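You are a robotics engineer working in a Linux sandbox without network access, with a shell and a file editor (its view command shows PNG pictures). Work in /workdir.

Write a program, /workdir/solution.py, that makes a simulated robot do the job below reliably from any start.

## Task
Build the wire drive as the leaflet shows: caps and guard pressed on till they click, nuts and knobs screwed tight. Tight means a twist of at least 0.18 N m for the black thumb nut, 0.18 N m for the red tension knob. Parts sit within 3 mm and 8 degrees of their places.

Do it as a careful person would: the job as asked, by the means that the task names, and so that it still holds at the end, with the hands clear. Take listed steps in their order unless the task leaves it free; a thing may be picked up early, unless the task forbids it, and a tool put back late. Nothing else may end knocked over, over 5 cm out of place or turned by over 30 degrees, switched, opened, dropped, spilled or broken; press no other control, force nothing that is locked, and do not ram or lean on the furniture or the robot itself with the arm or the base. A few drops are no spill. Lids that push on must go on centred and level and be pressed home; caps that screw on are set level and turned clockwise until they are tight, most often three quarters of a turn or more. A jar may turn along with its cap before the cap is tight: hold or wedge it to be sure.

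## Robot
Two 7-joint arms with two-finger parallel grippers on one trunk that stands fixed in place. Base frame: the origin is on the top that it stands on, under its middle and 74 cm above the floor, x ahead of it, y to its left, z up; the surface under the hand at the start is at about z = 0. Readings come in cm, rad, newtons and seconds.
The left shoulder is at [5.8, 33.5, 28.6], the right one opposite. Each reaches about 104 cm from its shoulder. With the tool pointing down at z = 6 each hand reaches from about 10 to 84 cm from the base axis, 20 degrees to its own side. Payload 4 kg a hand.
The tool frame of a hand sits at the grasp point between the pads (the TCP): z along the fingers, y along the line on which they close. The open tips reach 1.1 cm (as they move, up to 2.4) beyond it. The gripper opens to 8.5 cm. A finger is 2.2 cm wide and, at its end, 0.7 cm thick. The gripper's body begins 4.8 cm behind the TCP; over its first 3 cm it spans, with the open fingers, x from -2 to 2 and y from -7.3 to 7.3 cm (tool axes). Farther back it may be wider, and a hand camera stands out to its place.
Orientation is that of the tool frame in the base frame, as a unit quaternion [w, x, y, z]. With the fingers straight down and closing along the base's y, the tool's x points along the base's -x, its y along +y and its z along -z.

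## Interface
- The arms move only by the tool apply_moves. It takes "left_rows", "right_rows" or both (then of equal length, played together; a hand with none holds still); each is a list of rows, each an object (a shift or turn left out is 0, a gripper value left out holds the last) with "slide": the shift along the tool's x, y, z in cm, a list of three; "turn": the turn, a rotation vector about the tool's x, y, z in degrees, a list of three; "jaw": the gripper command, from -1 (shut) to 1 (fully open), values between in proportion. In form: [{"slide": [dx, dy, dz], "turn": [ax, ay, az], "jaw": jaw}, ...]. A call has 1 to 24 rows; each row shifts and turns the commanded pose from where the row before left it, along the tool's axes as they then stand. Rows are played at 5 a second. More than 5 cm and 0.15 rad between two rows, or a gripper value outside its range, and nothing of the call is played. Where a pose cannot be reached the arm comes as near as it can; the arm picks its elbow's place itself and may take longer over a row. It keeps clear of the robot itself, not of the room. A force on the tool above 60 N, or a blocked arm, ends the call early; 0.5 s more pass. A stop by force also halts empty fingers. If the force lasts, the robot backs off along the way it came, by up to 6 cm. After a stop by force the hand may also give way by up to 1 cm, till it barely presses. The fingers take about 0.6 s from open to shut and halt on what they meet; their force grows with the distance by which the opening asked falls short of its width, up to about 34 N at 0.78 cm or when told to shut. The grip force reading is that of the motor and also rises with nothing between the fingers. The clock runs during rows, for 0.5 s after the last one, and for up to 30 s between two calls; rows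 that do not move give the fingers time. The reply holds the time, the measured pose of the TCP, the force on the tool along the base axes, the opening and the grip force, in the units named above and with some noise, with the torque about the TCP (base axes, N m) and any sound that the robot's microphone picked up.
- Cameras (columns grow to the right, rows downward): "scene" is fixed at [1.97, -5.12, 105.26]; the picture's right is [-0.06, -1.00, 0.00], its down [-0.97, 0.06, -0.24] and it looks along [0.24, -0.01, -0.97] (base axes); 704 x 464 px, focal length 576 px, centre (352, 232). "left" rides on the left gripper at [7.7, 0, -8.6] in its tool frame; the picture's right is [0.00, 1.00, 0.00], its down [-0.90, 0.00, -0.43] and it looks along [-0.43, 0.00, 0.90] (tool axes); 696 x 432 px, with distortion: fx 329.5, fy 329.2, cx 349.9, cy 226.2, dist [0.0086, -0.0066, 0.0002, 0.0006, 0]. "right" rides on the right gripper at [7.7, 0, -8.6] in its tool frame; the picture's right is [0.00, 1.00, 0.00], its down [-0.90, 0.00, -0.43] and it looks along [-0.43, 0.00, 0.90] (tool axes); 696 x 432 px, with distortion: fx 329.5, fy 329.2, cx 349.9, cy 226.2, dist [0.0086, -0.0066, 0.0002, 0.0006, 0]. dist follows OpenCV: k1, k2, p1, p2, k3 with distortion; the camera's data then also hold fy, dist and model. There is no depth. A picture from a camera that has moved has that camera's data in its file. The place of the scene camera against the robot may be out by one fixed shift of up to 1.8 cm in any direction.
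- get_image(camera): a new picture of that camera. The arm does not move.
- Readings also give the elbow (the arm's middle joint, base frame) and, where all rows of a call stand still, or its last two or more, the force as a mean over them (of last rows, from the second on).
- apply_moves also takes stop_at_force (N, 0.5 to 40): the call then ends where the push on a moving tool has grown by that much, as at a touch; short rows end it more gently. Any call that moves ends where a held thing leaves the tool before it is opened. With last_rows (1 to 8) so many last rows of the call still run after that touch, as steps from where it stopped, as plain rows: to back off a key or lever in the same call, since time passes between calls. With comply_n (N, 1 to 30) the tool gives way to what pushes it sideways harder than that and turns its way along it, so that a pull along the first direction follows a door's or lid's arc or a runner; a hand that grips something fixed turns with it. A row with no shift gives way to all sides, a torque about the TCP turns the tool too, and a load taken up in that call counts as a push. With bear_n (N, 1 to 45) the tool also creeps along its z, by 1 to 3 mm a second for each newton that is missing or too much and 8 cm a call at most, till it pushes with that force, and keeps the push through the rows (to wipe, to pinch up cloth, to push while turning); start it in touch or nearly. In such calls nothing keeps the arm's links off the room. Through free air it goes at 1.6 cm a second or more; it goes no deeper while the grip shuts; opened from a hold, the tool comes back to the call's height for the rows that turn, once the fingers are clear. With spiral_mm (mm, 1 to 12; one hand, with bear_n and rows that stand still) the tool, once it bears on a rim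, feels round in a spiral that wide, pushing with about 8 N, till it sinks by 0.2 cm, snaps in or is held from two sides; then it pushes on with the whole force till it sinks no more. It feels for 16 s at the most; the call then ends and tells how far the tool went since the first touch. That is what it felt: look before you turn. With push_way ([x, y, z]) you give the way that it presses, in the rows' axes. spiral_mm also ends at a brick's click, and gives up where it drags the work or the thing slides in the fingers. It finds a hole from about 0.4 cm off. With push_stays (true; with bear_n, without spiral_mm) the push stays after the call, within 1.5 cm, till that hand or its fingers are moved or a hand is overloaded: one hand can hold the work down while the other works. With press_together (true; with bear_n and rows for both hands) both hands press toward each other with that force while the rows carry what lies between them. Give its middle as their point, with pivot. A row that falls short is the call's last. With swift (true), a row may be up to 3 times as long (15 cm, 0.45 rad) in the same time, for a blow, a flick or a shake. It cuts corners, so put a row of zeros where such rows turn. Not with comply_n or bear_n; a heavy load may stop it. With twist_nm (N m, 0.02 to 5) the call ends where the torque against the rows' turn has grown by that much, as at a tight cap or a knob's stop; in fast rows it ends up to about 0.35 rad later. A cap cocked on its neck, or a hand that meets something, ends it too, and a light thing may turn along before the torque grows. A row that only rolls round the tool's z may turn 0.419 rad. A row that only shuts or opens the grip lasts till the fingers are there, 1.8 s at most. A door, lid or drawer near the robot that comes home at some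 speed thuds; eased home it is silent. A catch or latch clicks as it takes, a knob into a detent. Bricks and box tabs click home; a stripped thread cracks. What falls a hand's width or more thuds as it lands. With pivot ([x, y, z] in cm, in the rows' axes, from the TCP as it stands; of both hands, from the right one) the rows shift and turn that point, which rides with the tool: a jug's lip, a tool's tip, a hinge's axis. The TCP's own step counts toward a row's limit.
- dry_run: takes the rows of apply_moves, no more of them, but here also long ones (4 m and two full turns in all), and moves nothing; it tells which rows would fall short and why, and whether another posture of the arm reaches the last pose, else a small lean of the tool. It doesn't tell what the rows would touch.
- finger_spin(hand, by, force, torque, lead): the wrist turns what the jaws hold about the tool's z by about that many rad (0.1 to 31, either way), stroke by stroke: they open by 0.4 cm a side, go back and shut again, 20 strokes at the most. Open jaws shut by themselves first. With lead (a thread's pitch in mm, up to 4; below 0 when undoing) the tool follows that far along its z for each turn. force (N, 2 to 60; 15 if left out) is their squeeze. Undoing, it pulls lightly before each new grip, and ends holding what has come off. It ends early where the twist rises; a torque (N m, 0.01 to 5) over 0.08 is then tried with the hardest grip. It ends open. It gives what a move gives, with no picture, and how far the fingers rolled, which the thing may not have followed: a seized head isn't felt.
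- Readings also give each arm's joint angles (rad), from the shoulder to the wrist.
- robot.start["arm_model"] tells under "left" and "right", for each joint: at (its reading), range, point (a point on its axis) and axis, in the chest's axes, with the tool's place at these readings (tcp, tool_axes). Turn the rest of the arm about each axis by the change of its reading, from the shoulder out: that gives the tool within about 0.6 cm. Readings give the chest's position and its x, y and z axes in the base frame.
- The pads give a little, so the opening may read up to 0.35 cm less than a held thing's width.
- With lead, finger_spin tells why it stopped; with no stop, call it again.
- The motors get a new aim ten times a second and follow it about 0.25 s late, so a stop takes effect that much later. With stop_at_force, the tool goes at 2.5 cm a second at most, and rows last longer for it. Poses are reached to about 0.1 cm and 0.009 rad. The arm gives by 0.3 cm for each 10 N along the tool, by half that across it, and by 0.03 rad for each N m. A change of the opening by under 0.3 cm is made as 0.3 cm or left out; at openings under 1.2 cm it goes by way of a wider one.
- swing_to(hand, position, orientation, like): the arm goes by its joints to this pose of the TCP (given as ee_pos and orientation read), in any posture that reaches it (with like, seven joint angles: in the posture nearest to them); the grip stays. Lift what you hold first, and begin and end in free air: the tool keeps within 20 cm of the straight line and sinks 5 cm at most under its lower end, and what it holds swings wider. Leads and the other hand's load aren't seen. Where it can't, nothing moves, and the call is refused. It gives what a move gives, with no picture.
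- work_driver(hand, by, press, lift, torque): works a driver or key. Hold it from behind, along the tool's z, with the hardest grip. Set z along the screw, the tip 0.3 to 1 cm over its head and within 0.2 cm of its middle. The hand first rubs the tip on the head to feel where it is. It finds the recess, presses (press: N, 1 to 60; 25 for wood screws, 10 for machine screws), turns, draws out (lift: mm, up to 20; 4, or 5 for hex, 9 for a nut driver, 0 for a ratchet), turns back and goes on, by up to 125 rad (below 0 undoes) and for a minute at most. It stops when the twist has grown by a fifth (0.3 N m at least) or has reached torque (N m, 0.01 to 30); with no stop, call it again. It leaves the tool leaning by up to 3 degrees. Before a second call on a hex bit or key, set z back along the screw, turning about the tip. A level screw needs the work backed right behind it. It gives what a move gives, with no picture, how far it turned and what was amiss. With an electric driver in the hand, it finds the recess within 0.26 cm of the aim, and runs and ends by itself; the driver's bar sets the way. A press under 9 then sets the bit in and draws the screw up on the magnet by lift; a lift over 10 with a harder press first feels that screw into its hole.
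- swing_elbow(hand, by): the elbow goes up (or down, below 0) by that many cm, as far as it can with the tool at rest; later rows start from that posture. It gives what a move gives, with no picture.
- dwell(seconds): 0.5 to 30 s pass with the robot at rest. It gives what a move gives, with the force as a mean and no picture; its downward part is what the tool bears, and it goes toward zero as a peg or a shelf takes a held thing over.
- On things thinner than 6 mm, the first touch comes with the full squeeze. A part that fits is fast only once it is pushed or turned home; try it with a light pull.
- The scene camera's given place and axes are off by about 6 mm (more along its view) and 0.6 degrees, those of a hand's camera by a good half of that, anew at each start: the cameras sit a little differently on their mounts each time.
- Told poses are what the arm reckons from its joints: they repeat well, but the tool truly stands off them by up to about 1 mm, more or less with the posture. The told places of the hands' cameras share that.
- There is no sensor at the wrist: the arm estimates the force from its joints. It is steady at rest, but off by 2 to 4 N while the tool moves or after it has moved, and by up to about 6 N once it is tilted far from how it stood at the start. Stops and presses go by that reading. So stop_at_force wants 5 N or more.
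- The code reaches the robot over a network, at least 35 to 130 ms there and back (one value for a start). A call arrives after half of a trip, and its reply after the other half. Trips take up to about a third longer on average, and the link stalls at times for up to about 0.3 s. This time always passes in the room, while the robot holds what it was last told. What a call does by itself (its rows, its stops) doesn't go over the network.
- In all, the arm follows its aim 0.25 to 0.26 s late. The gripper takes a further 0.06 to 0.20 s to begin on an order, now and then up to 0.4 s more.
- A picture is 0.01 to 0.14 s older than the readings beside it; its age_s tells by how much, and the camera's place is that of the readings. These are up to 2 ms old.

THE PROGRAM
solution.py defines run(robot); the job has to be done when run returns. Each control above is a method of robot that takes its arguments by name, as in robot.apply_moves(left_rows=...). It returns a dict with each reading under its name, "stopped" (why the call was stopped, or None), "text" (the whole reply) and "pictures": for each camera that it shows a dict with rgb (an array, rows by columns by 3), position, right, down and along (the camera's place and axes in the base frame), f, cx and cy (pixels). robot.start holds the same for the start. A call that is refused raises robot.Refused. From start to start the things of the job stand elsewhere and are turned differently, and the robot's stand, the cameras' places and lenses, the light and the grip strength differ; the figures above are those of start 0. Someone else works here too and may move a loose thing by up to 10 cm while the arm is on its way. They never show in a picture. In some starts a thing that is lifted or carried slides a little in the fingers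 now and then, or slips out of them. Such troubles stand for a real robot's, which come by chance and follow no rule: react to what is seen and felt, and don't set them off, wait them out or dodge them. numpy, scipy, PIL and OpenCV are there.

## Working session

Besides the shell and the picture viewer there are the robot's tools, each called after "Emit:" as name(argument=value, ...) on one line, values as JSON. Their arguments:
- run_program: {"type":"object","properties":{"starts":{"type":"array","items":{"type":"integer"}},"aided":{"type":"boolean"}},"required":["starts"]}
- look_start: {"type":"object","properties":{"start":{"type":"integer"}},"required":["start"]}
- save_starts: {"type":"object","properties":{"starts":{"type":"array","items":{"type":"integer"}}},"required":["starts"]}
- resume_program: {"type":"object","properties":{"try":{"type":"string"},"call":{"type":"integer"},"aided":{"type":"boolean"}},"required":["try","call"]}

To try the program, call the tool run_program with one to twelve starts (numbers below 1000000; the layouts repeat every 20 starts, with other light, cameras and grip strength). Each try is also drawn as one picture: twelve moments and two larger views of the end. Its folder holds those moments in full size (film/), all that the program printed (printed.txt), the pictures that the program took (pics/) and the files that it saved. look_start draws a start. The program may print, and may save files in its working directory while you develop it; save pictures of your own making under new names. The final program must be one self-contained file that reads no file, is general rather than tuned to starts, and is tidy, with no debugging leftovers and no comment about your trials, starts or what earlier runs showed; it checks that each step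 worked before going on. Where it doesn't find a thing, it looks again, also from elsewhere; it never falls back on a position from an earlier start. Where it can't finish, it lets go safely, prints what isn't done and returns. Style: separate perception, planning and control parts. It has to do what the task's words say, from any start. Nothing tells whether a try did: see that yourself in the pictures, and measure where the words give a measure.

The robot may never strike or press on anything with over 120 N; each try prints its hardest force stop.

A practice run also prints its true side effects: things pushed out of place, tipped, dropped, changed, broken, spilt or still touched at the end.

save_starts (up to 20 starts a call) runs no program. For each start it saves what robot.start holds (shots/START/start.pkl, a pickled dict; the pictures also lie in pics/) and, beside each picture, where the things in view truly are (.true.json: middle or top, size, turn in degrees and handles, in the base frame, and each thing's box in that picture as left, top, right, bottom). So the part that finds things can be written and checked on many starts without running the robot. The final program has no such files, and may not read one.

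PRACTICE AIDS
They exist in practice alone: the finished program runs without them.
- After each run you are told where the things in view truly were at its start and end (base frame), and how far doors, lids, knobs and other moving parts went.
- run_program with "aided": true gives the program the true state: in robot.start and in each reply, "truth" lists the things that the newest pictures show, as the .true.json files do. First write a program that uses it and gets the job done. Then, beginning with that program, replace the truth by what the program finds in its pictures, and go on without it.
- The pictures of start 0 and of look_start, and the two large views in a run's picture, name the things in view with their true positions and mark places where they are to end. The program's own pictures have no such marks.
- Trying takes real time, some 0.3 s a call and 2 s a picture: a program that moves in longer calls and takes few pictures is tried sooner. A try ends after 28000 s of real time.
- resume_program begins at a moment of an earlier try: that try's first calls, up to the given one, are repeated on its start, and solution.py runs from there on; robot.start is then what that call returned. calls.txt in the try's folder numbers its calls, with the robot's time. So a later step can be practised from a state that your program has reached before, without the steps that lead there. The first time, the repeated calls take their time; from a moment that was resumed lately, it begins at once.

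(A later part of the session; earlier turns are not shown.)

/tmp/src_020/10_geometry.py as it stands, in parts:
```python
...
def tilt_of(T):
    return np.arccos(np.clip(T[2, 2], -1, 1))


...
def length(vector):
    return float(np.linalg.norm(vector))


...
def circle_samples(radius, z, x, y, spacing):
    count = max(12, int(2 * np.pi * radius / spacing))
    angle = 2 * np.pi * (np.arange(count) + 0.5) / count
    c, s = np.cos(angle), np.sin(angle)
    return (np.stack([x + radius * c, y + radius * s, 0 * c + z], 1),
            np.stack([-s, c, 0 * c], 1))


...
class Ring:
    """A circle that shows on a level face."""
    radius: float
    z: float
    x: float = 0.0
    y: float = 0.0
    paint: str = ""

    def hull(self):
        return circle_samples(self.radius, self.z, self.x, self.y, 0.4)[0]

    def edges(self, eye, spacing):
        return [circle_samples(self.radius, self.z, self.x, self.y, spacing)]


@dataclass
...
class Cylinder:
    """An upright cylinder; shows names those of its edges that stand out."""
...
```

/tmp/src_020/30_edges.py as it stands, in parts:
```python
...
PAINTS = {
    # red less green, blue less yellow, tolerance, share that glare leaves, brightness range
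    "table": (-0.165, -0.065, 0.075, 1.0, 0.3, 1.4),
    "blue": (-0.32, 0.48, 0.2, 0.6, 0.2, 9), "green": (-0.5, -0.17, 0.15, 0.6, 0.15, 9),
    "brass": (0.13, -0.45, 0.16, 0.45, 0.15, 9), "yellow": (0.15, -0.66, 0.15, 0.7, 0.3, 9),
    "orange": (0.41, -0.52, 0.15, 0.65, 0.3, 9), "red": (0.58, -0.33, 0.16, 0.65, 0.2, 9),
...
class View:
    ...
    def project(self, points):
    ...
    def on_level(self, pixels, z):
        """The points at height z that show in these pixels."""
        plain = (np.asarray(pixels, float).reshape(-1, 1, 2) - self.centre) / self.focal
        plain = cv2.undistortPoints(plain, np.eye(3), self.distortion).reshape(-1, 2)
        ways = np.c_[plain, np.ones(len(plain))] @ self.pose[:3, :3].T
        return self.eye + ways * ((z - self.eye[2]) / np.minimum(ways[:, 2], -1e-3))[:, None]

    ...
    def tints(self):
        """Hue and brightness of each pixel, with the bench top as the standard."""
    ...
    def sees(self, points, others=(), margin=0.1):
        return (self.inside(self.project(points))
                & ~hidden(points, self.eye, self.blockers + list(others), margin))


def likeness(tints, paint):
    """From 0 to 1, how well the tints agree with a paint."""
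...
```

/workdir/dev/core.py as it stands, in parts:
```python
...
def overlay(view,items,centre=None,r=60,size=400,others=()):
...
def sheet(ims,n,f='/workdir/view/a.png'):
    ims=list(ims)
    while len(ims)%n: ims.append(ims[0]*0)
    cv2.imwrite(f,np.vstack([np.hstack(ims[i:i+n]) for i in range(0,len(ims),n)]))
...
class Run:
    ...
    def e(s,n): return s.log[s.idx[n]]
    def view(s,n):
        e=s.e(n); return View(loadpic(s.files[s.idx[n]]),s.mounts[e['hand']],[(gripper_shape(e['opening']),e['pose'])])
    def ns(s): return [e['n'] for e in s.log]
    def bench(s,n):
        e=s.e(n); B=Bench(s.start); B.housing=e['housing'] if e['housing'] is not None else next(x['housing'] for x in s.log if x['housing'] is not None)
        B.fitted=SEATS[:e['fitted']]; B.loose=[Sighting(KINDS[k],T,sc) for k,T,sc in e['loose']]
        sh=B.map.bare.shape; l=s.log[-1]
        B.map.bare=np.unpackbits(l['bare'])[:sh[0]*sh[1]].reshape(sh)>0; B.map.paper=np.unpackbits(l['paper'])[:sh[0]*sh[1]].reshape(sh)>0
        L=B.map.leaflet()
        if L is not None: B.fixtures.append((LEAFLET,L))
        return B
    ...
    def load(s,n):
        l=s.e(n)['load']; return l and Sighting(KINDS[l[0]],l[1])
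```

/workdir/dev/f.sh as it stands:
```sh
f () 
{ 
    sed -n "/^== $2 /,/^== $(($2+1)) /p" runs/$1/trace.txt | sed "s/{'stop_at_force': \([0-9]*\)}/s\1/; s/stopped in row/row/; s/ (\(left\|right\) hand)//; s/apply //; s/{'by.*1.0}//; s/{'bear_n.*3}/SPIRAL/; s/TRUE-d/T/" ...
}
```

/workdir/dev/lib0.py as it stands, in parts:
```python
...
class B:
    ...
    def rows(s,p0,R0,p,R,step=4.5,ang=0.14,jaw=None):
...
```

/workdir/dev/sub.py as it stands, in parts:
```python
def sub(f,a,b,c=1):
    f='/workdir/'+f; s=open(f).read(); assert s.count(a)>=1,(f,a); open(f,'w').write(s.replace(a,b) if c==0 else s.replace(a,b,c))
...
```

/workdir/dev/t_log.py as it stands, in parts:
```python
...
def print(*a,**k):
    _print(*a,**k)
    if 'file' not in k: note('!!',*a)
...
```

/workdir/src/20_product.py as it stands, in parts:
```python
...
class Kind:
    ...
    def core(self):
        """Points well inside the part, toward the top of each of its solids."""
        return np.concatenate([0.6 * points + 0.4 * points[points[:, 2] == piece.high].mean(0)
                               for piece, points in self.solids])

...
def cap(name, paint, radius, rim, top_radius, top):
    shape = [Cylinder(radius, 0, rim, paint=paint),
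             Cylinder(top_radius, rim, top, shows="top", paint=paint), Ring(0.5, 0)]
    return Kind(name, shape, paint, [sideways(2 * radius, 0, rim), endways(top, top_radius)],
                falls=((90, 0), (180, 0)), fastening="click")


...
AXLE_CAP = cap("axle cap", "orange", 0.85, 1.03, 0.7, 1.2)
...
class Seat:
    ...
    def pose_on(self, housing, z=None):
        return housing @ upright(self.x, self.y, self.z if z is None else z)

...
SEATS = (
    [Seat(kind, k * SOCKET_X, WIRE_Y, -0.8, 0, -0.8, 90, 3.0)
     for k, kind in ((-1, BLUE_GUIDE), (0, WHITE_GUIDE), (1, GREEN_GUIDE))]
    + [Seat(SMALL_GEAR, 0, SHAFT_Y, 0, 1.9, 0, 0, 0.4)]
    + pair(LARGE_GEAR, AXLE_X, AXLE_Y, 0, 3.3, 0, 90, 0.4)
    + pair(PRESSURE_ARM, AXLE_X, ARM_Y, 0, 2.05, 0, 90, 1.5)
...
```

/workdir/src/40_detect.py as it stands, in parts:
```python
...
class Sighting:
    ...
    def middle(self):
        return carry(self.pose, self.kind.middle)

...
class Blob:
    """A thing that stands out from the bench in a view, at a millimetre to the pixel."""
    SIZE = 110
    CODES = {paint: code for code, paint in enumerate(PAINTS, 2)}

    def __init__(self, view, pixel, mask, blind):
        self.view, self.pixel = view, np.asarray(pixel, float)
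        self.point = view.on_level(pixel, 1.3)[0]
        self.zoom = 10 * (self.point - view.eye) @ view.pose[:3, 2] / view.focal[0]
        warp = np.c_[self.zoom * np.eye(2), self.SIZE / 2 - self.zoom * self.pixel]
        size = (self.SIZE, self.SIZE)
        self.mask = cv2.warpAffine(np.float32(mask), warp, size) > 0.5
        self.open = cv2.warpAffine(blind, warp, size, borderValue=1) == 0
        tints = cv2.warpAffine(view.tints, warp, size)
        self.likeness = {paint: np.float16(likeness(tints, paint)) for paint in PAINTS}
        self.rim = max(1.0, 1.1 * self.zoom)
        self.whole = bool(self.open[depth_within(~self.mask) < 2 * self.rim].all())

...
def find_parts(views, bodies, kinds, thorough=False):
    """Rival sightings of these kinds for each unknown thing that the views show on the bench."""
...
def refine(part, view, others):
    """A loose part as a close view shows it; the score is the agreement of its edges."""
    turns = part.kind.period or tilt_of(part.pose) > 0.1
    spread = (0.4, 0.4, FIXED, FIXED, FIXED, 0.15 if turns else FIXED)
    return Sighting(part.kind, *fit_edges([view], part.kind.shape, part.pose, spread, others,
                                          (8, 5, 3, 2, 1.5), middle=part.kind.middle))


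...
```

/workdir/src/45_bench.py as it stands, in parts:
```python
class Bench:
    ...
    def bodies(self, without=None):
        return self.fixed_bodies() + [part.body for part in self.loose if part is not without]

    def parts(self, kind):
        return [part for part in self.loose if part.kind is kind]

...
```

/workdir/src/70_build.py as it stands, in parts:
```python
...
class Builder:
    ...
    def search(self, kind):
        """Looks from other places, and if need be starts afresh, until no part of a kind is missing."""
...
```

View /workdir/view/a.png

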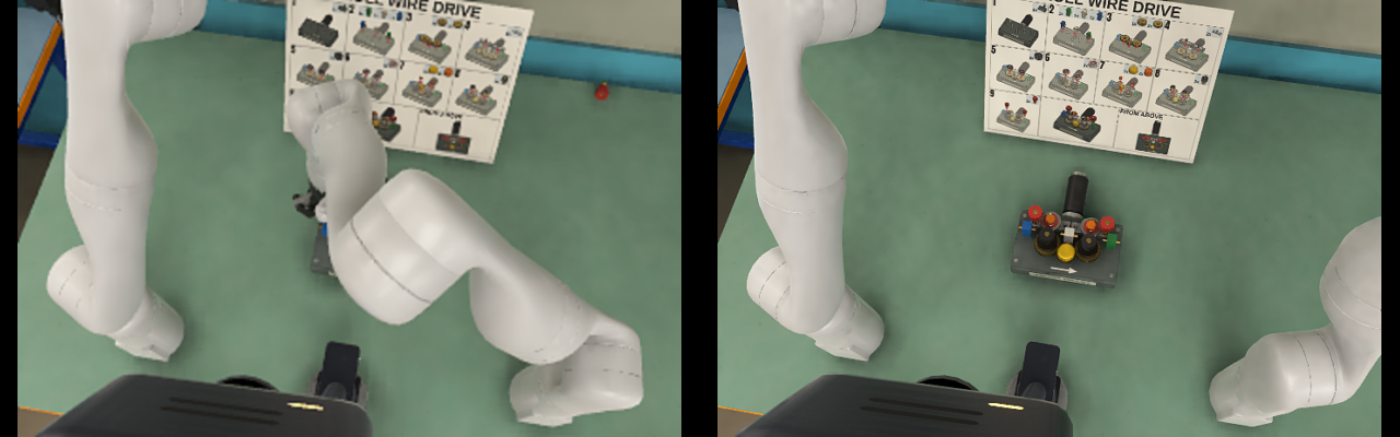

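```bash
cd /workdir; export OMP_NUM_THREADS=1; cat > dev/z3.py <<'E'
exec(open('/workdir/dev/core.py').read())
ims=[]
for r in sorted(glob.glob('runs/024*')):
    R=Run(r[5:]); ns=[n for n in R.ns() if R.e(n)['housing'] is None]; views=[R.view(n) for n in ns]; B=R.bench(R.ns()[20])
    x,y=np.meshgrid(np.arange(-25,95,.5),np.arange(-85,85,.5)); P=np.stack([x,y,0*x],-1); bare=np.zeros(x.shape,bool); seen=np.zeros(x.shape,int)
    for v in views:
        s=v.sees(P.reshape(-1,3),margin=.5).reshape(x.shape); t=cv2.remap(v.tints,np.float32(v.project(P)),None,cv2.INTER_LINEAR); bare|=s&(likeness(t,'table')>.5); seen+=s
    far=[float(x[0][np.nonzero(bare[np.argmin(abs(y[:,0]-yy))])[0].max()]) for yy in (-55,-45,45,55)]
    print(r[9:],far,'x>',x[bare].min(),'y',y[bare].min(),y[bare].max(),'leaflet',B.fixtures[-1][1][:2,3])
    im=np.zeros(x.shape+(3,),np.uint8); im[seen>0]=(0,0,200); im[bare]=(0,200,0); ims.append(im.transpose(1,0,2)[::-1,::-1].copy())
sheet(ims,4)
R=Run('024_start36'); v=R.view(723); print(v.on_level([(10,233),(345,165),(655,95),(690,290)],0)); print(v.eye)
for n in (713,):
    v=R.view(n); print(v.eye)
E
python3 dev/z3.py
```

```text
start21 [64.0, 64.0, 64.0, 64.0] x> -4.5 y -70.5 58.5 leaflet [54. -4.]
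start22 [64.0, 64.0, 64.5, 64.5] x> -4.5 y -60.5 68.5 leaflet [55.  6.]
start23 [64.5, 63.5, 63.5, 63.5] x> -4.5 y -70.5 58.5 leaflet [ 55. -18.]
start24 [64.0, 64.0, 63.0, 63.5] x> -4.5 y -70.5 58.5 leaflet [55. -9.]
start27 [63.5, 63.5, 64.5, 64.5] x> -4.5 y -70.5 58.5 leaflet [54. -6.]Traceback (most recent call last):
  File "/workdir/dev/z3.py", line 8, in <module>
    far=[float(x[0][np.nonzero(bare[np.argmin(abs(y[:,0]-yy))])[0].max()]) for yy in (-55,-45,45,55)]
                    ~~~~~~~~~~~~~~~~~~~~~~~~~~~~~~~~~~~~~~~~~~~~~~~~~~^^
    return umr_maximum(a, axis, None, out, keepdims, initial, where)
ValueError: zero-size array to reduction operation maximum which has no identity
```

View /workdir/view/a.png

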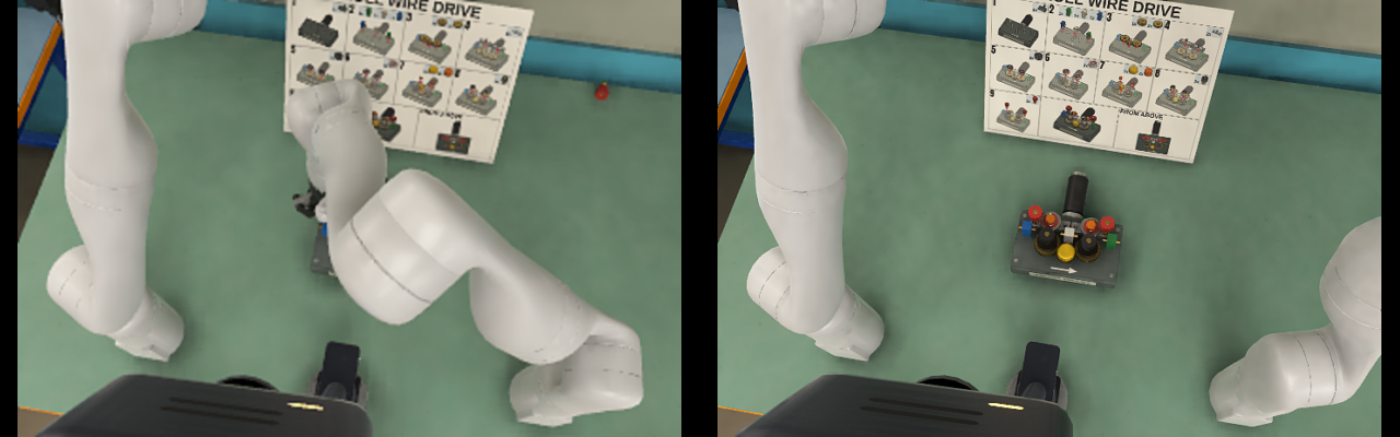

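```bash
cd /workdir; export OMP_NUM_THREADS=1; cat > dev/z4.py <<'E'
import re,glob,numpy as np,pickle,sys
np.set_printoptions(precision=1,suppress=True)
for r in sorted(sum([glob.glob('runs/'+a+'*') for a in sys.argv[1:]],[])):
    L=open(r+'/trace.txt').read().split('\n'); log=pickle.load(open(r+'/pics.pkl','rb')); H=log[-1]['housing']
    for i,l in enumerate(L):
        if 'slipped out' not in l: continue
        name=l[3:].split(':')[0]; p=np.array(re.search(r'\[(.*?)\]',L[i-1])[1].split(),float)
        q=next(np.array(re.search(r'\[(.*?)\]',x)[1].split(),float) for x in L[i-2::-1] if x.startswith(' #') and 'picture' not in x)
        new=next((re.search(r"'"+name+r"(\*\d+)? \[(.*?)\]",x.split('new:')[1]) for x in L[i:] if 'revise' in x and name in x.split('new:')[1].split('missing')[0]),None)
        row=re.search(r'row (\d+)',L[i-1]); rows=re.search(r'apply . (\d+)',L[i-1])
        n=np.array(new[2].split(),float) if new else p*np.nan
        print(r[5:],name[-9:],'row',row and row[1],'/',rows[1],'at',p,'moved %.0f'%np.linalg.norm((p-q)[:2]),'toH %.0f'%np.linalg.norm(p[:2]-H[:2,3]),'-> rolled %.0f'%np.linalg.norm((n-p)[:2]),new and new[1] or '', re.search(r'heard: ([a-z, ]*?) stop',L[i-1])[1] if 'heard' in L[i-1] else '')
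E
python3 dev/z4.py 018 019 020 024
```

```text
019_start10 mall gear row 6 / 13 at [20.3 12.  11.8] moved 4 toH 21 -> rolled 5  
019_start10 arge gear row 11 / 15 at [37.8  3.8 11.4] moved 16 toH 12 -> rolled 5  
020_start11 thumb nut row 13 / 24 at [43.5 18.7 15.2] moved 19 toH 19 -> rolled 9 *72 thud
020_start11 sion knob row 6 / 9 at [ 32.3 -11.   14.4] moved 0 toH 15 -> rolled 0 *79 
020_start14 sure roll row 5 / 18 at [12.6  4.9 11.7] moved 1 toH 19 -> rolled 0  
020_start14 sure roll row 9 / 13 at [26.3 -2.9 11.8] moved 10 toH 9 -> rolled nan  
020_start15 ssure arm row 10 / 14 at [26.1 -2.3 12.8] moved 12 toH 7 -> rolled 4  thud
020_start18 mall gear row 9 / 18 at [ 15.2 -12.9  11.7] moved 8 toH 17 -> rolled 3  thud
020_start25 ssure arm row 5 / 14 at [ 60.3 -40.   12.8] moved 0 toH 37 -> rolled 1  
020_start25 thumb nut row 12 / 24 at [18.9 -4.8 15.3] moved 12 toH 17 -> rolled 3  thud
020_start28 ire guide row 8 / 19 at [33.  30.2 14.6] moved 4 toH 31 -> rolled 2  
020_start28 sure roll row 10 / 20 at [ 22.1 -26.6  11.6] moved 14 toH 27 -> rolled 6  
020_start28 thumb nut row 18 / 24 at [33.1 19.3 15.3] moved 29 toH 20 -> rolled 10 *180 thud
024_start22 sure roll row 4 / 22 at [ 55.9 -22.4  10.2] moved 0 toH 36 -> rolled 0  
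024_start23 mall gear row 8 / 22 at [52.2 19.8 11.8] moved 7 toH 33 -> rolled 4  
024_start23 ssure arm row 15 / 19 at [ 37.9 -16.8  13. ] moved 26 toH 13 -> rolled 5  thud
024_start27 ssure arm row 8 / 24 at [ 51.  -36.1  13. ] moved 8 toH 36 -> rolled 5  thud
024_start36 ssure arm row 4 / 14 at [ 27.9 -29.   12.3] moved 0 toH 28 -> rolled 1  
024_start36 ssure arm row 6 / 24 at [ 39.3 -40.7  12.8] moved 3 toH 42 -> rolled 5  
024_start36 ssure arm row 4 / 24 at [ 40.2 -45.7  11.8] moved 0 toH 47 -> rolled 0  
024_start36 sion knob row 21 / 24 at [ 38.9 -37.8  16.1] moved 4 toH 39 -> rolled 22 *79 thud, thud
024_start37 arge gear row 7 / 12 at [33.7 -4.7 11.7] moved 4 toH 11 -> rolled 11  thud
024_start37 thumb nut row 10 / 20 at [18.6 -0.  15.1] moved 11 toH 21 -> rolled 8 *180 thud
024_start37 thumb nut row 8 / 18 at [28.8  9.  14.8] moved 1 toH 25 -> rolled 8 *180 thud
024_start39 ire guide row 24 / 24 at [33.1 12.4 14.4] moved 35 toH 9 -> rolled 4 *90 
024_start39 ire guide row 11 / 24 at [30.4 37.7 14.1] moved 3 toH 34 -> rolled 1  thud
024_start39 ire guide row 11 / 19 at [31.1 22.5 14.4] moved 15 toH 19 -> rolled 4  
024_start39 feed roll row 17 / 24 at [32.6 31.6 11.8] moved 11 toH 28 -> rolled 2  
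024_start39 axle cap row 6 / 15 at [48.1 -9.5 11.6] moved 3 toH 21 -> rolled 1  
```

```bash
cd /workdir; . dev/f.sh; f 024_start39 14 62 | grep -v picture; echo; f 024_start29 18 60 | grep -v picture
```

```text
== 14 axle cap cpu 26
  grip ('axle cap*180 [ 47.23 -10.18   0.6 ] 1.00', 'right', 'shift', 'open 3.3', 'lean -20')
 #319 620s r 11  [48.87 -7.34 10.44] h60 w3.28 F [0.2, -0.8, 0.4] 
  seen axle cap [ 47.15 -10.27   0.6 ] 0.88 [-0.08 -0.1   0.  ] T [-12.35  17.87   6.9 ] tilt 0
  grip ('axle cap [ 47.15 -10.27   0.6 ] 1.00', 'right', 'direct', 'open 3.3', 'lean 0')
 #321 623s r 7  [ 47.13 -10.31   9.16] h30 w3.28 F [-1.0, -2.4, -1.4] 
  seen axle cap*180 [ 47.23 -10.19   0.6 ] 0.85 [ 0.08  0.08 -0.  ] T [-12.43  17.79   6.9 ] tilt 0
  grip ('axle cap*180 [ 47.23 -10.19   0.6 ] 1.00', 'right', 'shift', 'open 3.3', 'lean -20')
 #323 658s r 23  [ 45.46 -13.1   10.61] h-120 w3.28 F [2.2, -2.7, -0.9] 
  seen axle cap [ 47.27 -10.03   0.6 ] 0.89 [0.04 0.16 0.  ] T [-12.47  17.63   6.9 ] tilt 0
  grip ('axle cap [ 47.27 -10.03   0.6 ] 1.00', 'right', 'direct', 'open 3.3', 'lean 0')
 #325 664s r 23  [47.24 -9.98  9.3 ] h30 w3.28 F [0.7, -1.3, -0.8] 
  seen axle cap*180 [ 47.21 -10.16   0.6 ] 0.80 [-0.06 -0.12 -0.  ] T [-12.41  17.76   6.9 ] tilt 0
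  grip ('axle cap*180 [ 47.21 -10.16   0.6 ] 1.00', 'right', 'shift', 'open 3.3', 'lean -20')
 #327 699s r 23  [ 43.81 -10.19  10.65] h180 w3.28 F [1.5, -1.3, -0.1] 
  seen axle cap [ 47.33 -10.12   0.6 ] 0.88 [0.11 0.03 0.  ] T [-12.53  17.72   6.9 ] tilt 0
  grip ('axle cap [ 47.33 -10.12   0.6 ] 1.00', 'right', 'direct', 'open 3.3', 'lean 0')
 #329 704s r 23  [ 47.35 -10.16   9.24] h30 w3.28 F [1.9, -0.5, -0.6] 
  seen axle cap*180 [ 47.22 -10.15   0.6 ] 0.85 [-0.1  -0.03 -0.  ] T [-12.42  17.75   6.9 ] tilt 0
  grip ('axle cap*180 [ 47.22 -10.15   0.6 ] 1.00', 'right', 'shift', 'open 3.3', 'lean -20')
 #331 736s r 7  [48.9  -7.2  10.59] h60 w3.28 F [0.3, -1.8, 2.1] 
  seen axle cap [ 47.15 -10.29   0.6 ] 0.86 [-0.07 -0.13  0.  ] T [-12.35  17.89   6.9 ] tilt 0
  grip ('axle cap [ 47.15 -10.29   0.6 ] 1.00', 'right', 'direct', 'open 3.3', 'lean 0')
 #333 739s r 7  [ 47.14 -10.33   9.23] h30 w3.28 F [0.0, 0.4, -1.5] 
  seen axle cap*180 [ 47.24 -10.15   0.6 ] 0.86 [ 0.09  0.14 -0.  ] T [-12.44  17.75   6.9 ] tilt 0
  grip ('axle cap*180 [ 47.24 -10.15   0.6 ] 1.00', 'right', 'shift', 'open 3.3', 'lean -20')
 #335 771s r 7  [48.88 -7.26 10.67] h60 w3.28 F [-1.0, 0.7, -0.3] 
  seen axle cap [ 47.2  -10.25   0.6 ] 0.85 [-0.04 -0.1   0.  ] T [-12.4   17.85   6.9 ] tilt 0
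  grip ('axle cap [ 47.2  -10.25   0.6 ] 1.00', 'right', 'direct', 'open 3.3', 'lean 0')
 #337 773s r 7  [ 47.27 -10.27   9.24] h30 w3.28 F [2.2, -0.9, 0.7] 
  seen axle cap [ 47.17 -10.19   0.6 ] 0.67 [-0.03  0.06  0.  ] T [-12.37  17.79   6.9 ] tilt 0
 #339 777s r 13 s8 [ 47.16 -10.19   2.64] h30 w3.28 F [2.3, -1.4, -1.0] 
 #340 778s r 1  [ 47.19 -10.2    2.78] h30 w1.65 F [2.3, -0.9, -1.1] 
- insert
 #341 781s r 12  [34.7   0.43 11.32] h0 w1.65 F [0.9, 0.0, -1.2] 
  held [-0.04  0.05 -0.  ] [-0. -0.  0.] 0.69 T [ 0.14  7.22 -1.64] tilt 0
  housing [ 0.02 -0.01  0.  ] 0.01
 #343 782s r 1  [34.81  0.4  10.63] h-0 w1.65 F [1.3, -2.6, -0.5] 
 #344 784s r 6 s6 [34.83  0.45 10.25] h-0 w1.65 F [-0.5, -2.3, 0.4] row 5: FORCE
    part at [3.59 3.17 3.04]
 #345 801s r 3 SPIRAL [34.86  0.15 10.23] h-1 w1.65 F [3.2, 0.4, 4.5] 
    part at [3.88 3.19 3.02]
 #346 802s r 4 s6 [34.77  0.1  10.25] h-1 w1.65 F [1.8, -0.3, 2.1] row 3: FORCE
    part at [3.93 3.1  3.04]
 #347 819s r 3 SPIRAL [34.54 -0.04 10.23] h-1 w1.65 F [2.7, -2.5, 3.7] 
    part at [4.07 2.88 3.02]
 #348 820s r 4 s6 [34.48 -0.1  10.24] h-0 w1.65 F [2.0, -1.3, 0.1] row 3: FORCE
    part at [4.14 2.81 3.03]
 #349 837s r 3 SPIRAL [34.51 -0.38 10.25] h-1 w1.65 F [3.4, -2.5, 7.4] 
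    part at [4.39 2.86 3.04]
 #350 838s r 4 s6 [34.43 -0.39 10.23] h-0 w1.65 F [-0.4, -1.2, 1.7] row 3: FORCE

== 18 red tension knob cpu 25
  grip ('red tension knob*79 [ 32.49 -33.75   1.1 ] 0.67', 'right', 'shift', 'open 4.1', 'lean 5')
 #308 1120s r 24  [ 32.7  -26.71  14.01] h93 w4.12 F [-1.3, -1.0, 0.4] 
 #309 1122s r 8  [ 32.1  -33.43  10.38] h144 w4.12 F [-1.4, -0.5, 1.0] 
  seen red tension knob*79 [ 32.53 -33.71   1.1 ] 0.82 [ 0.04  0.04 -0.  ] T [ 2.17 29.01  6.6 ] tilt 0
 #311 1126s r 14 s8 [ 31.66 -33.04   3.56] h144 w4.12 F [-1.1, -0.9, 1.4] 
 #312 1127s r 1  [ 31.66 -33.04   3.55] h144 w2.51 F [-1.0, -0.9, 1.4] 
- put_down
 #313 1130s r 13  [ 39.66 -26.99   8.62] h113 w2.51 F [-1.0, -1.3, 1.2] 
  held [-0.07 -0.04 -0.  ] [ 0. -0.  0.] 0.66 T [-5.36 23.38  1.54] tilt 0
 #315 1131s r 2  [ 39.62 -26.96   5.57] h113 w2.51 F [-1.2, -2.1, 0.9] 
 #316 1135s r 12 s5 [ 39.6  -26.82   3.52] h114 w2.51 F [-2.5, -0.3, 0.7] row 12: FORCE
    part at [18.87  9.28 -3.74]
 #317 1136s r 1  [ 39.6  -26.82   3.51] h114 w4.00 F [-2.6, -0.3, 0.2] 
 #318 1137s r 2  [ 39.8  -27.42  10.46] h113 w4.00 F [-0.5, -0.3, 0.2] 
  grip ('red tension knob*79 [ 40.01 -27.92   1.1 ] 1.00', 'right', 'shift', 'open 3.5', 'lean 35')
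 #319 1142s r 24  [ 37.78 -22.64  13.6 ] h-52 w3.47 F [1.0, 1.6, 4.7] 
 #320 1144s r 3  [ 37.61 -22.29  11.11] h-67 w3.47 F [-0.5, 1.5, 2.4] 
  seen red tension knob*79 [ 39.67 -28.01   1.1 ] 0.91 [-0.34 -0.09 -0.  ] T [-4.97 23.31  6.6 ] tilt 0
 #322 1148s r 18 s8 [ 38.5  -25.32   3.74] h-65 w3.47 F [1.6, 0.7, 2.7] row 18: FORCE
!! red tension knob: the fingers did not get down to the part
- recover
 #323 1149s r 3  [ 36.81 -22.01  11.95] h-64 w3.47 F [0.6, 0.7, 1.9] 
 #324 1151s r 7  [ 37.73 -23.51  22.  ] h-67 w3.47 F [-2.3, -0.1, 1.0] 
 #326 1155s r 13  [ 36.57 -25.83  26.01] h13 w3.47 F [0.4, -1.5, 1.5] 
 #328 1158s r 13  [ 38.55 -27.35  22.  ] h93 w3.47 F [-3.1, -1.1, 1.4] 
  revise gone: [] new: ['red tension knob*79 [ 39.7  -28.05   1.1 ] 0.69'] missing []
  grip ('red tension knob*79 [ 39.7  -28.05   1.1 ] 0.69', 'right', 'shift', 'open 4.1', 'lean 5')
 #330 1160s r 6  [ 39.38 -27.52  10.42] h116 w4.09 F [-0.2, -0.8, 2.5] 
  seen red tension knob*79 [ 39.74 -28.08   1.1 ] 0.82 [ 0.04 -0.03 -0.  ] T [-5.04 23.38  6.6 ] tilt 0
 #332 1164s r 14 s8 [ 39.3  -27.08   3.6 ] h116 w4.09 F [-0.9, -2.6, 0.8] 
 #333 1165s r 1  [ 39.29 -27.09   3.6 ] h115 w2.45 F [-1.1, -1.1, 0.3] 
- put_down
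 #334 1168s r 9  [ 39.59 -27.04   8.74] h113 w2.45 F [-1.7, -2.1, 0.8] 
  held [0.02 0.02 0.  ] [0. 0. 0.] 0.79 T [-5.32 23.31  1.46] tilt 0
 #336 1169s r 2  [ 39.59 -27.04   5.58] h113 w2.45 F [-1.7, -1.2, 0.8] 
 #337 1172s r 12 s5 [ 39.62 -27.1    3.59] h113 w2.45 F [-1.0, -1.4, 1.5] row 12: FORCE
    part at [19.02  9.31 -3.73]
 #338 1173s r 1  [ 39.62 -27.1    3.58] h113 w3.91 F [-1.0, -1.4, 0.7] 
 #339 1174s r 2  [ 39.83 -27.58  10.53] h113 w3.91 F [-0.7, -1.3, 1.6] 
  grip ('red tension knob*79 [ 40.05 -28.07   1.1 ] 1.00', 'right', 'shift', 'open 4.1', 'lean 5')
 #340 1175s r 3  [ 39.84 -27.48  10.37] h113 w3.91 F [-2.5, 0.5, -0.1] 
  seen red tension knob*79 [ 40.11 -28.08   1.1 ] 0.85 [ 0.05 -0.01 -0.  ] T [-5.41 23.38  6.6 ] tilt 0
 #342 1179s r 14 s8 [ 39.53 -26.89   3.53] h113 w3.91 F [0.5, -0.2, 0.7] 
 #343 1180s r 1  [ 39.57 -26.99   3.53] h113 w2.45 F [0.2, 0.2, 1.5] 
- put_down
 #344 1182s r 9  [ 39.44 -26.85   8.55] h113 w2.45 F [-0.4, -1.3, 0.5] 
  held [-0.01  0.04  0.  ] [0. 0. 0.] 0.77 T [-5.24 23.26  1.59] tilt 0
 #346 1184s r 2  [ 39.52 -26.86   5.57] h113 w2.45 F [-1.5, -2.1, -0.5] 
 #347 1187s r 12 s5 [ 39.53 -26.86   3.55] h113 w2.45 F [-0.1, -2.6, 1.5] row 12: FORCE
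```

```bash
cd /workdir; export OMP_NUM_THREADS=1; cat > dev/z5.py <<'E'
exec(open('/workdir/dev/core.py').read())
R=Run('024_start39'); ims=[]
for n in (320,322,324,338):
    v=R.view(n); B=R.bench(n); p=B.parts(AXLE_CAP)[0]; ims.append(overlay(v,[],centre=p.middle,r=30,size=300))
    for f in find_parts([v],B.bodies(without=p),[AXLE_CAP],True):
        if length(f.middle-p.middle)<2: print(n,round(np.degrees(tilt_of(f.pose))),'%.2f %.2f'%(f.score,refine(f,v,B.bodies(without=p)).score))
for n in R.ns():
    if 280<n<320:
        v=R.view(n); B=R.bench(n)
        for p in B.parts(AXLE_CAP):
            if length(p.middle-v.eye)<24 and v.sees(p.middle[None])[0] and len(ims)<6: ims.append(overlay(v,[],centre=p.middle,r=30,size=300)); print(n,p.middle)
for n in (360,362):
    n=min(R.ns(),key=lambda k:abs(k-n)); v=R.view(n); B=R.bench(n); ims.append(overlay(v,[],centre=SEATS[14].pose_on(B.housing)[:3,3],r=70,size=300)); print(n)
sheet(ims,4)
E
python3 dev/z5.py;  . dev/f.sh; f 024_start39 14 90 | grep -v picture | tail -22 | head -14
```

```text
320 0 0.73 0.88
320 90 0.65 0.79
320 180 0.65 0.91
322 0 0.77 0.68
322 90 0.64 0.71
322 180 0.68 0.85
324 0 0.71 0.89
324 90 0.62 0.81
324 180 0.62 0.93
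338 0 0.76 0.69
338 90 0.62 0.60
338 180 0.66 0.78
290 [ 47.165 -10.151   0.6  ]
292 [ 26.104 -30.335   0.6  ]
359
361
 #349 837s r 3 SPIRAL [34.51 -0.38 10.25] h-1 w1.65 F [3.4, -2.5, 7.4] 
    part at [4.39 2.86 3.04]
 #350 838s r 4 s6 [34.43 -0.39 10.23] h-0 w1.65 F [-0.4, -1.2, 1.7] row 3: FORCE
    part at [4.42 2.76 3.02]
 #351 855s r 3 SPIRAL [34.2  -1.45  9.54] h0 w1.65 F [-0.6, -0.4, -1.1] row 3: it sank and bears again, or is held from two sides
    part at [5.48 2.51 2.33]
 #352 856s r 1  [34.23 -1.48  9.61] h0 w2.16 F [-0.2, -1.3, 0.1] 
 #353 857s r 2  [34.18 -1.41 14.55] h0 w2.16 F [1.7, -0.7, -1.8] 
  housing [-0.02  0.   -0.01] -0.01
  onseat [-0.01  0.   -0.01] tilt 0.7 0.00 T [0.04 7.2  0.03] tilt 0
!! axle cap: the part is not on its seat as it should be
- recover
 #355 858s r 2  [34.2  -1.48 21.16] h0 w2.16 F [2.1, 0.4, -1.1] 
 #356 860s r 7  [32.48 -0.34 21.99] h-32 w2.16 F [1.4, -0.9, -0.8] 
```

View /workdir/view/a.png

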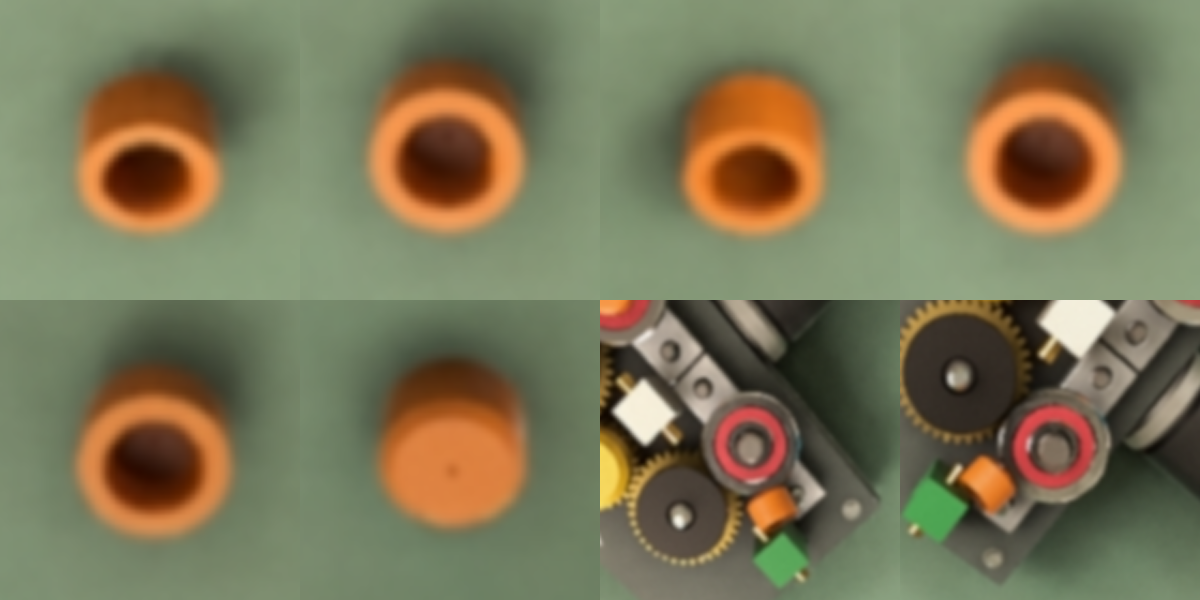

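```bash
cd /workdir; export OMP_NUM_THREADS=1; python3 - <<'E'
exec(open('/workdir/dev/sub.py').read())
f='src/20_product.py'
sub(f,'''Cylinder(top_radius, rim, top, shows="top", paint=paint), Ring(0.5, 0)]''','''Cylinder(top_radius, rim, top, shows="top", paint=paint),
             Ring(0.52, 0, paint="shaded"), Ring(0.52, top, paint="lit", sharp=False)]''')
f='src/10_geometry.py'
sub(f,'''    """A circle that shows on a level face."""''','''    """A round patch on a level face; if it is sharp, its edge stands out."""''')
sub(f,'''    paint: str = ""

    def hull(self):
        return circle_samples(self.radius, self.z, self.x, self.y, 0.4)[0]

    def edges(self, eye, spacing):
        return [circle_samples(self.radius, self.z, self.x, self.y, spacing)]
''','''    paint: str = ""
    sharp: bool = True

    def hull(self):
        return circle_samples(self.radius, self.z, self.x, self.y, 0.4)[0]

    def edges(self, eye, spacing):
        return [circle_samples(self.radius, self.z, self.x, self.y, spacing)] if self.sharp else []
''')
f='src/40_detect.py'
sub(f,'enumerate(PAINTS, 2)}','enumerate([*PAINTS, "lit", "shaded"], 2)}')
sub(f,'''        self.rim = max(''','''        light = tints[..., 2] / np.percentile(tints[self.mask, 2], 85)
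        self.likeness["lit"] = np.float16(np.clip((light - 0.72) / 0.12, 0, 1))
        self.likeness["shaded"] = 1 - self.likeness["lit"]
        self.rim = max(''')
E
sed -i '/^for n in R.ns():/,$d' dev/z5.py; python3 dev/z5.py; (python3 dev/x15.py 024 > /tmp/x15 2>&1 & python3 dev/x8.py 024 > /tmp/x8 2>&1; wait); grep -v knob /tmp/x15 | grep -v "start39 .*cap" | cut -c1-150; cat /tmp/x8
```

```text
320 0 0.45 0.86
320 90 0.53 0.58
320 180 0.69 0.98
322 0 0.38 0.68
322 90 0.56 0.61
322 180 0.71 0.94
324 0 0.44 0.91
324 90 0.59 0.86
324 180 0.65 1.00
338 0 0.38 0.68
338 90 0.54 0.65
338 180 0.69 0.93
start37 311 black thumb nut [180. 180.] 0.94 0.94
start37 321 black thumb nut [72. 72.] 0.70 0.7
start37 333 black thumb nut [180. 180.] 0.88 0.88
start37 344 black thumb nut [72. 72.] 0.67 0.67
start39 38 blue wire guide [90. 90.] 0.00 0.0
start39 46 blue wire guide [90. 90.] 0.99 0.99
start39 56 blue wire guide [90. 90.] 1.00 1.0
start46 116 pressure arm [115.   0.] 0.84 0.84
blue wire guide 15 [0.93 0.96 0.98 1.  ]
white wire guide 19 [0.88 0.89 0.96 1.  ]
green wire guide 14 [0.94 0.96 0.98 1.  ]
small gear 21 [0.63 0.64 0.7  0.78]
large gear 31 [0.61 0.64 0.69 0.82]
pressure arm 40 [0.79 0.89 0.97 1.  ]
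grooved feed roll 30 [0.83 0.88 0.92 0.98]
pressure roll 33 [0.76 0.83 0.93 0.99]
gear guard 18 [0.9  0.9  0.93 0.97]
axle cap 36 [0.81 0.84 0.87 1.  ]
black thumb nut 28 [0.88 0.93 0.97 0.98]
black thumb nut*180 2 [0.88 0.89 0.91 0.94]
black thumb nut*72 2 [0.67 0.67 0.68 0.7 ]
blue wire guide*90 3 [0.   0.2  0.99 1.  ]
axle cap*180 5 [0.93 0.94 0.94 0.94]
024_start21 leaflet [53.21 -4.12] [0.79 0.12] -0.7 missing [] 5s
024_start22 leaflet [54.67  5.5 ] [0.33 0.5 ] -3.5 missing [] 6s
024_start23 leaflet [ 55.19 -17.78] [-0.19 -0.22] 1.6 missing [] 6s
     black thumb nut [36.47 15.25  1.5 ] 0 0.53
024_start24 leaflet [54.1  -9.58] [0.9  0.58] -0.3 missing [] 6s
024_start27 leaflet [53.54 -6.2 ] [0.46 0.2 ] -1.4 missing [] 5s
024_start29 leaflet [ 50.2  -11.46] [ 0.8  -0.54] -1.0 missing [] 6s
024_start34 leaflet [54.02  4.72] [-0.02 -0.72] 1.1 missing [] 5s
024_start35 leaflet [54.15 -2.81] [-0.15 -0.19] -2.8 missing [] 5s
024_start36 leaflet [49.12 -1.48] [0.88 0.48] -0.9 missing [] 5s
     black thumb nut [43.14 12.19  1.5 ] 0 0.52
     black thumb nut [25.65 19.09  1.5 ] 0 0.52
024_start37 leaflet [ 51.51 -15.04] [0.49 0.04] -2.0 missing [] 4s
     black thumb nut [12.55  9.06  1.5 ] 0 0.45
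024_start39 leaflet [54.64  5.23] [ 0.36 -0.23] 0.3 missing [] 5s
024_start46 leaflet [ 49.48 -11.41] [0.52 0.41] 0.6 missing [] 6s
     pressure arm [ 15.36 -43.08   1.08] 115 0.6
    OFF pressure arm [15.5, -42.5, 1.6] 0.59
```

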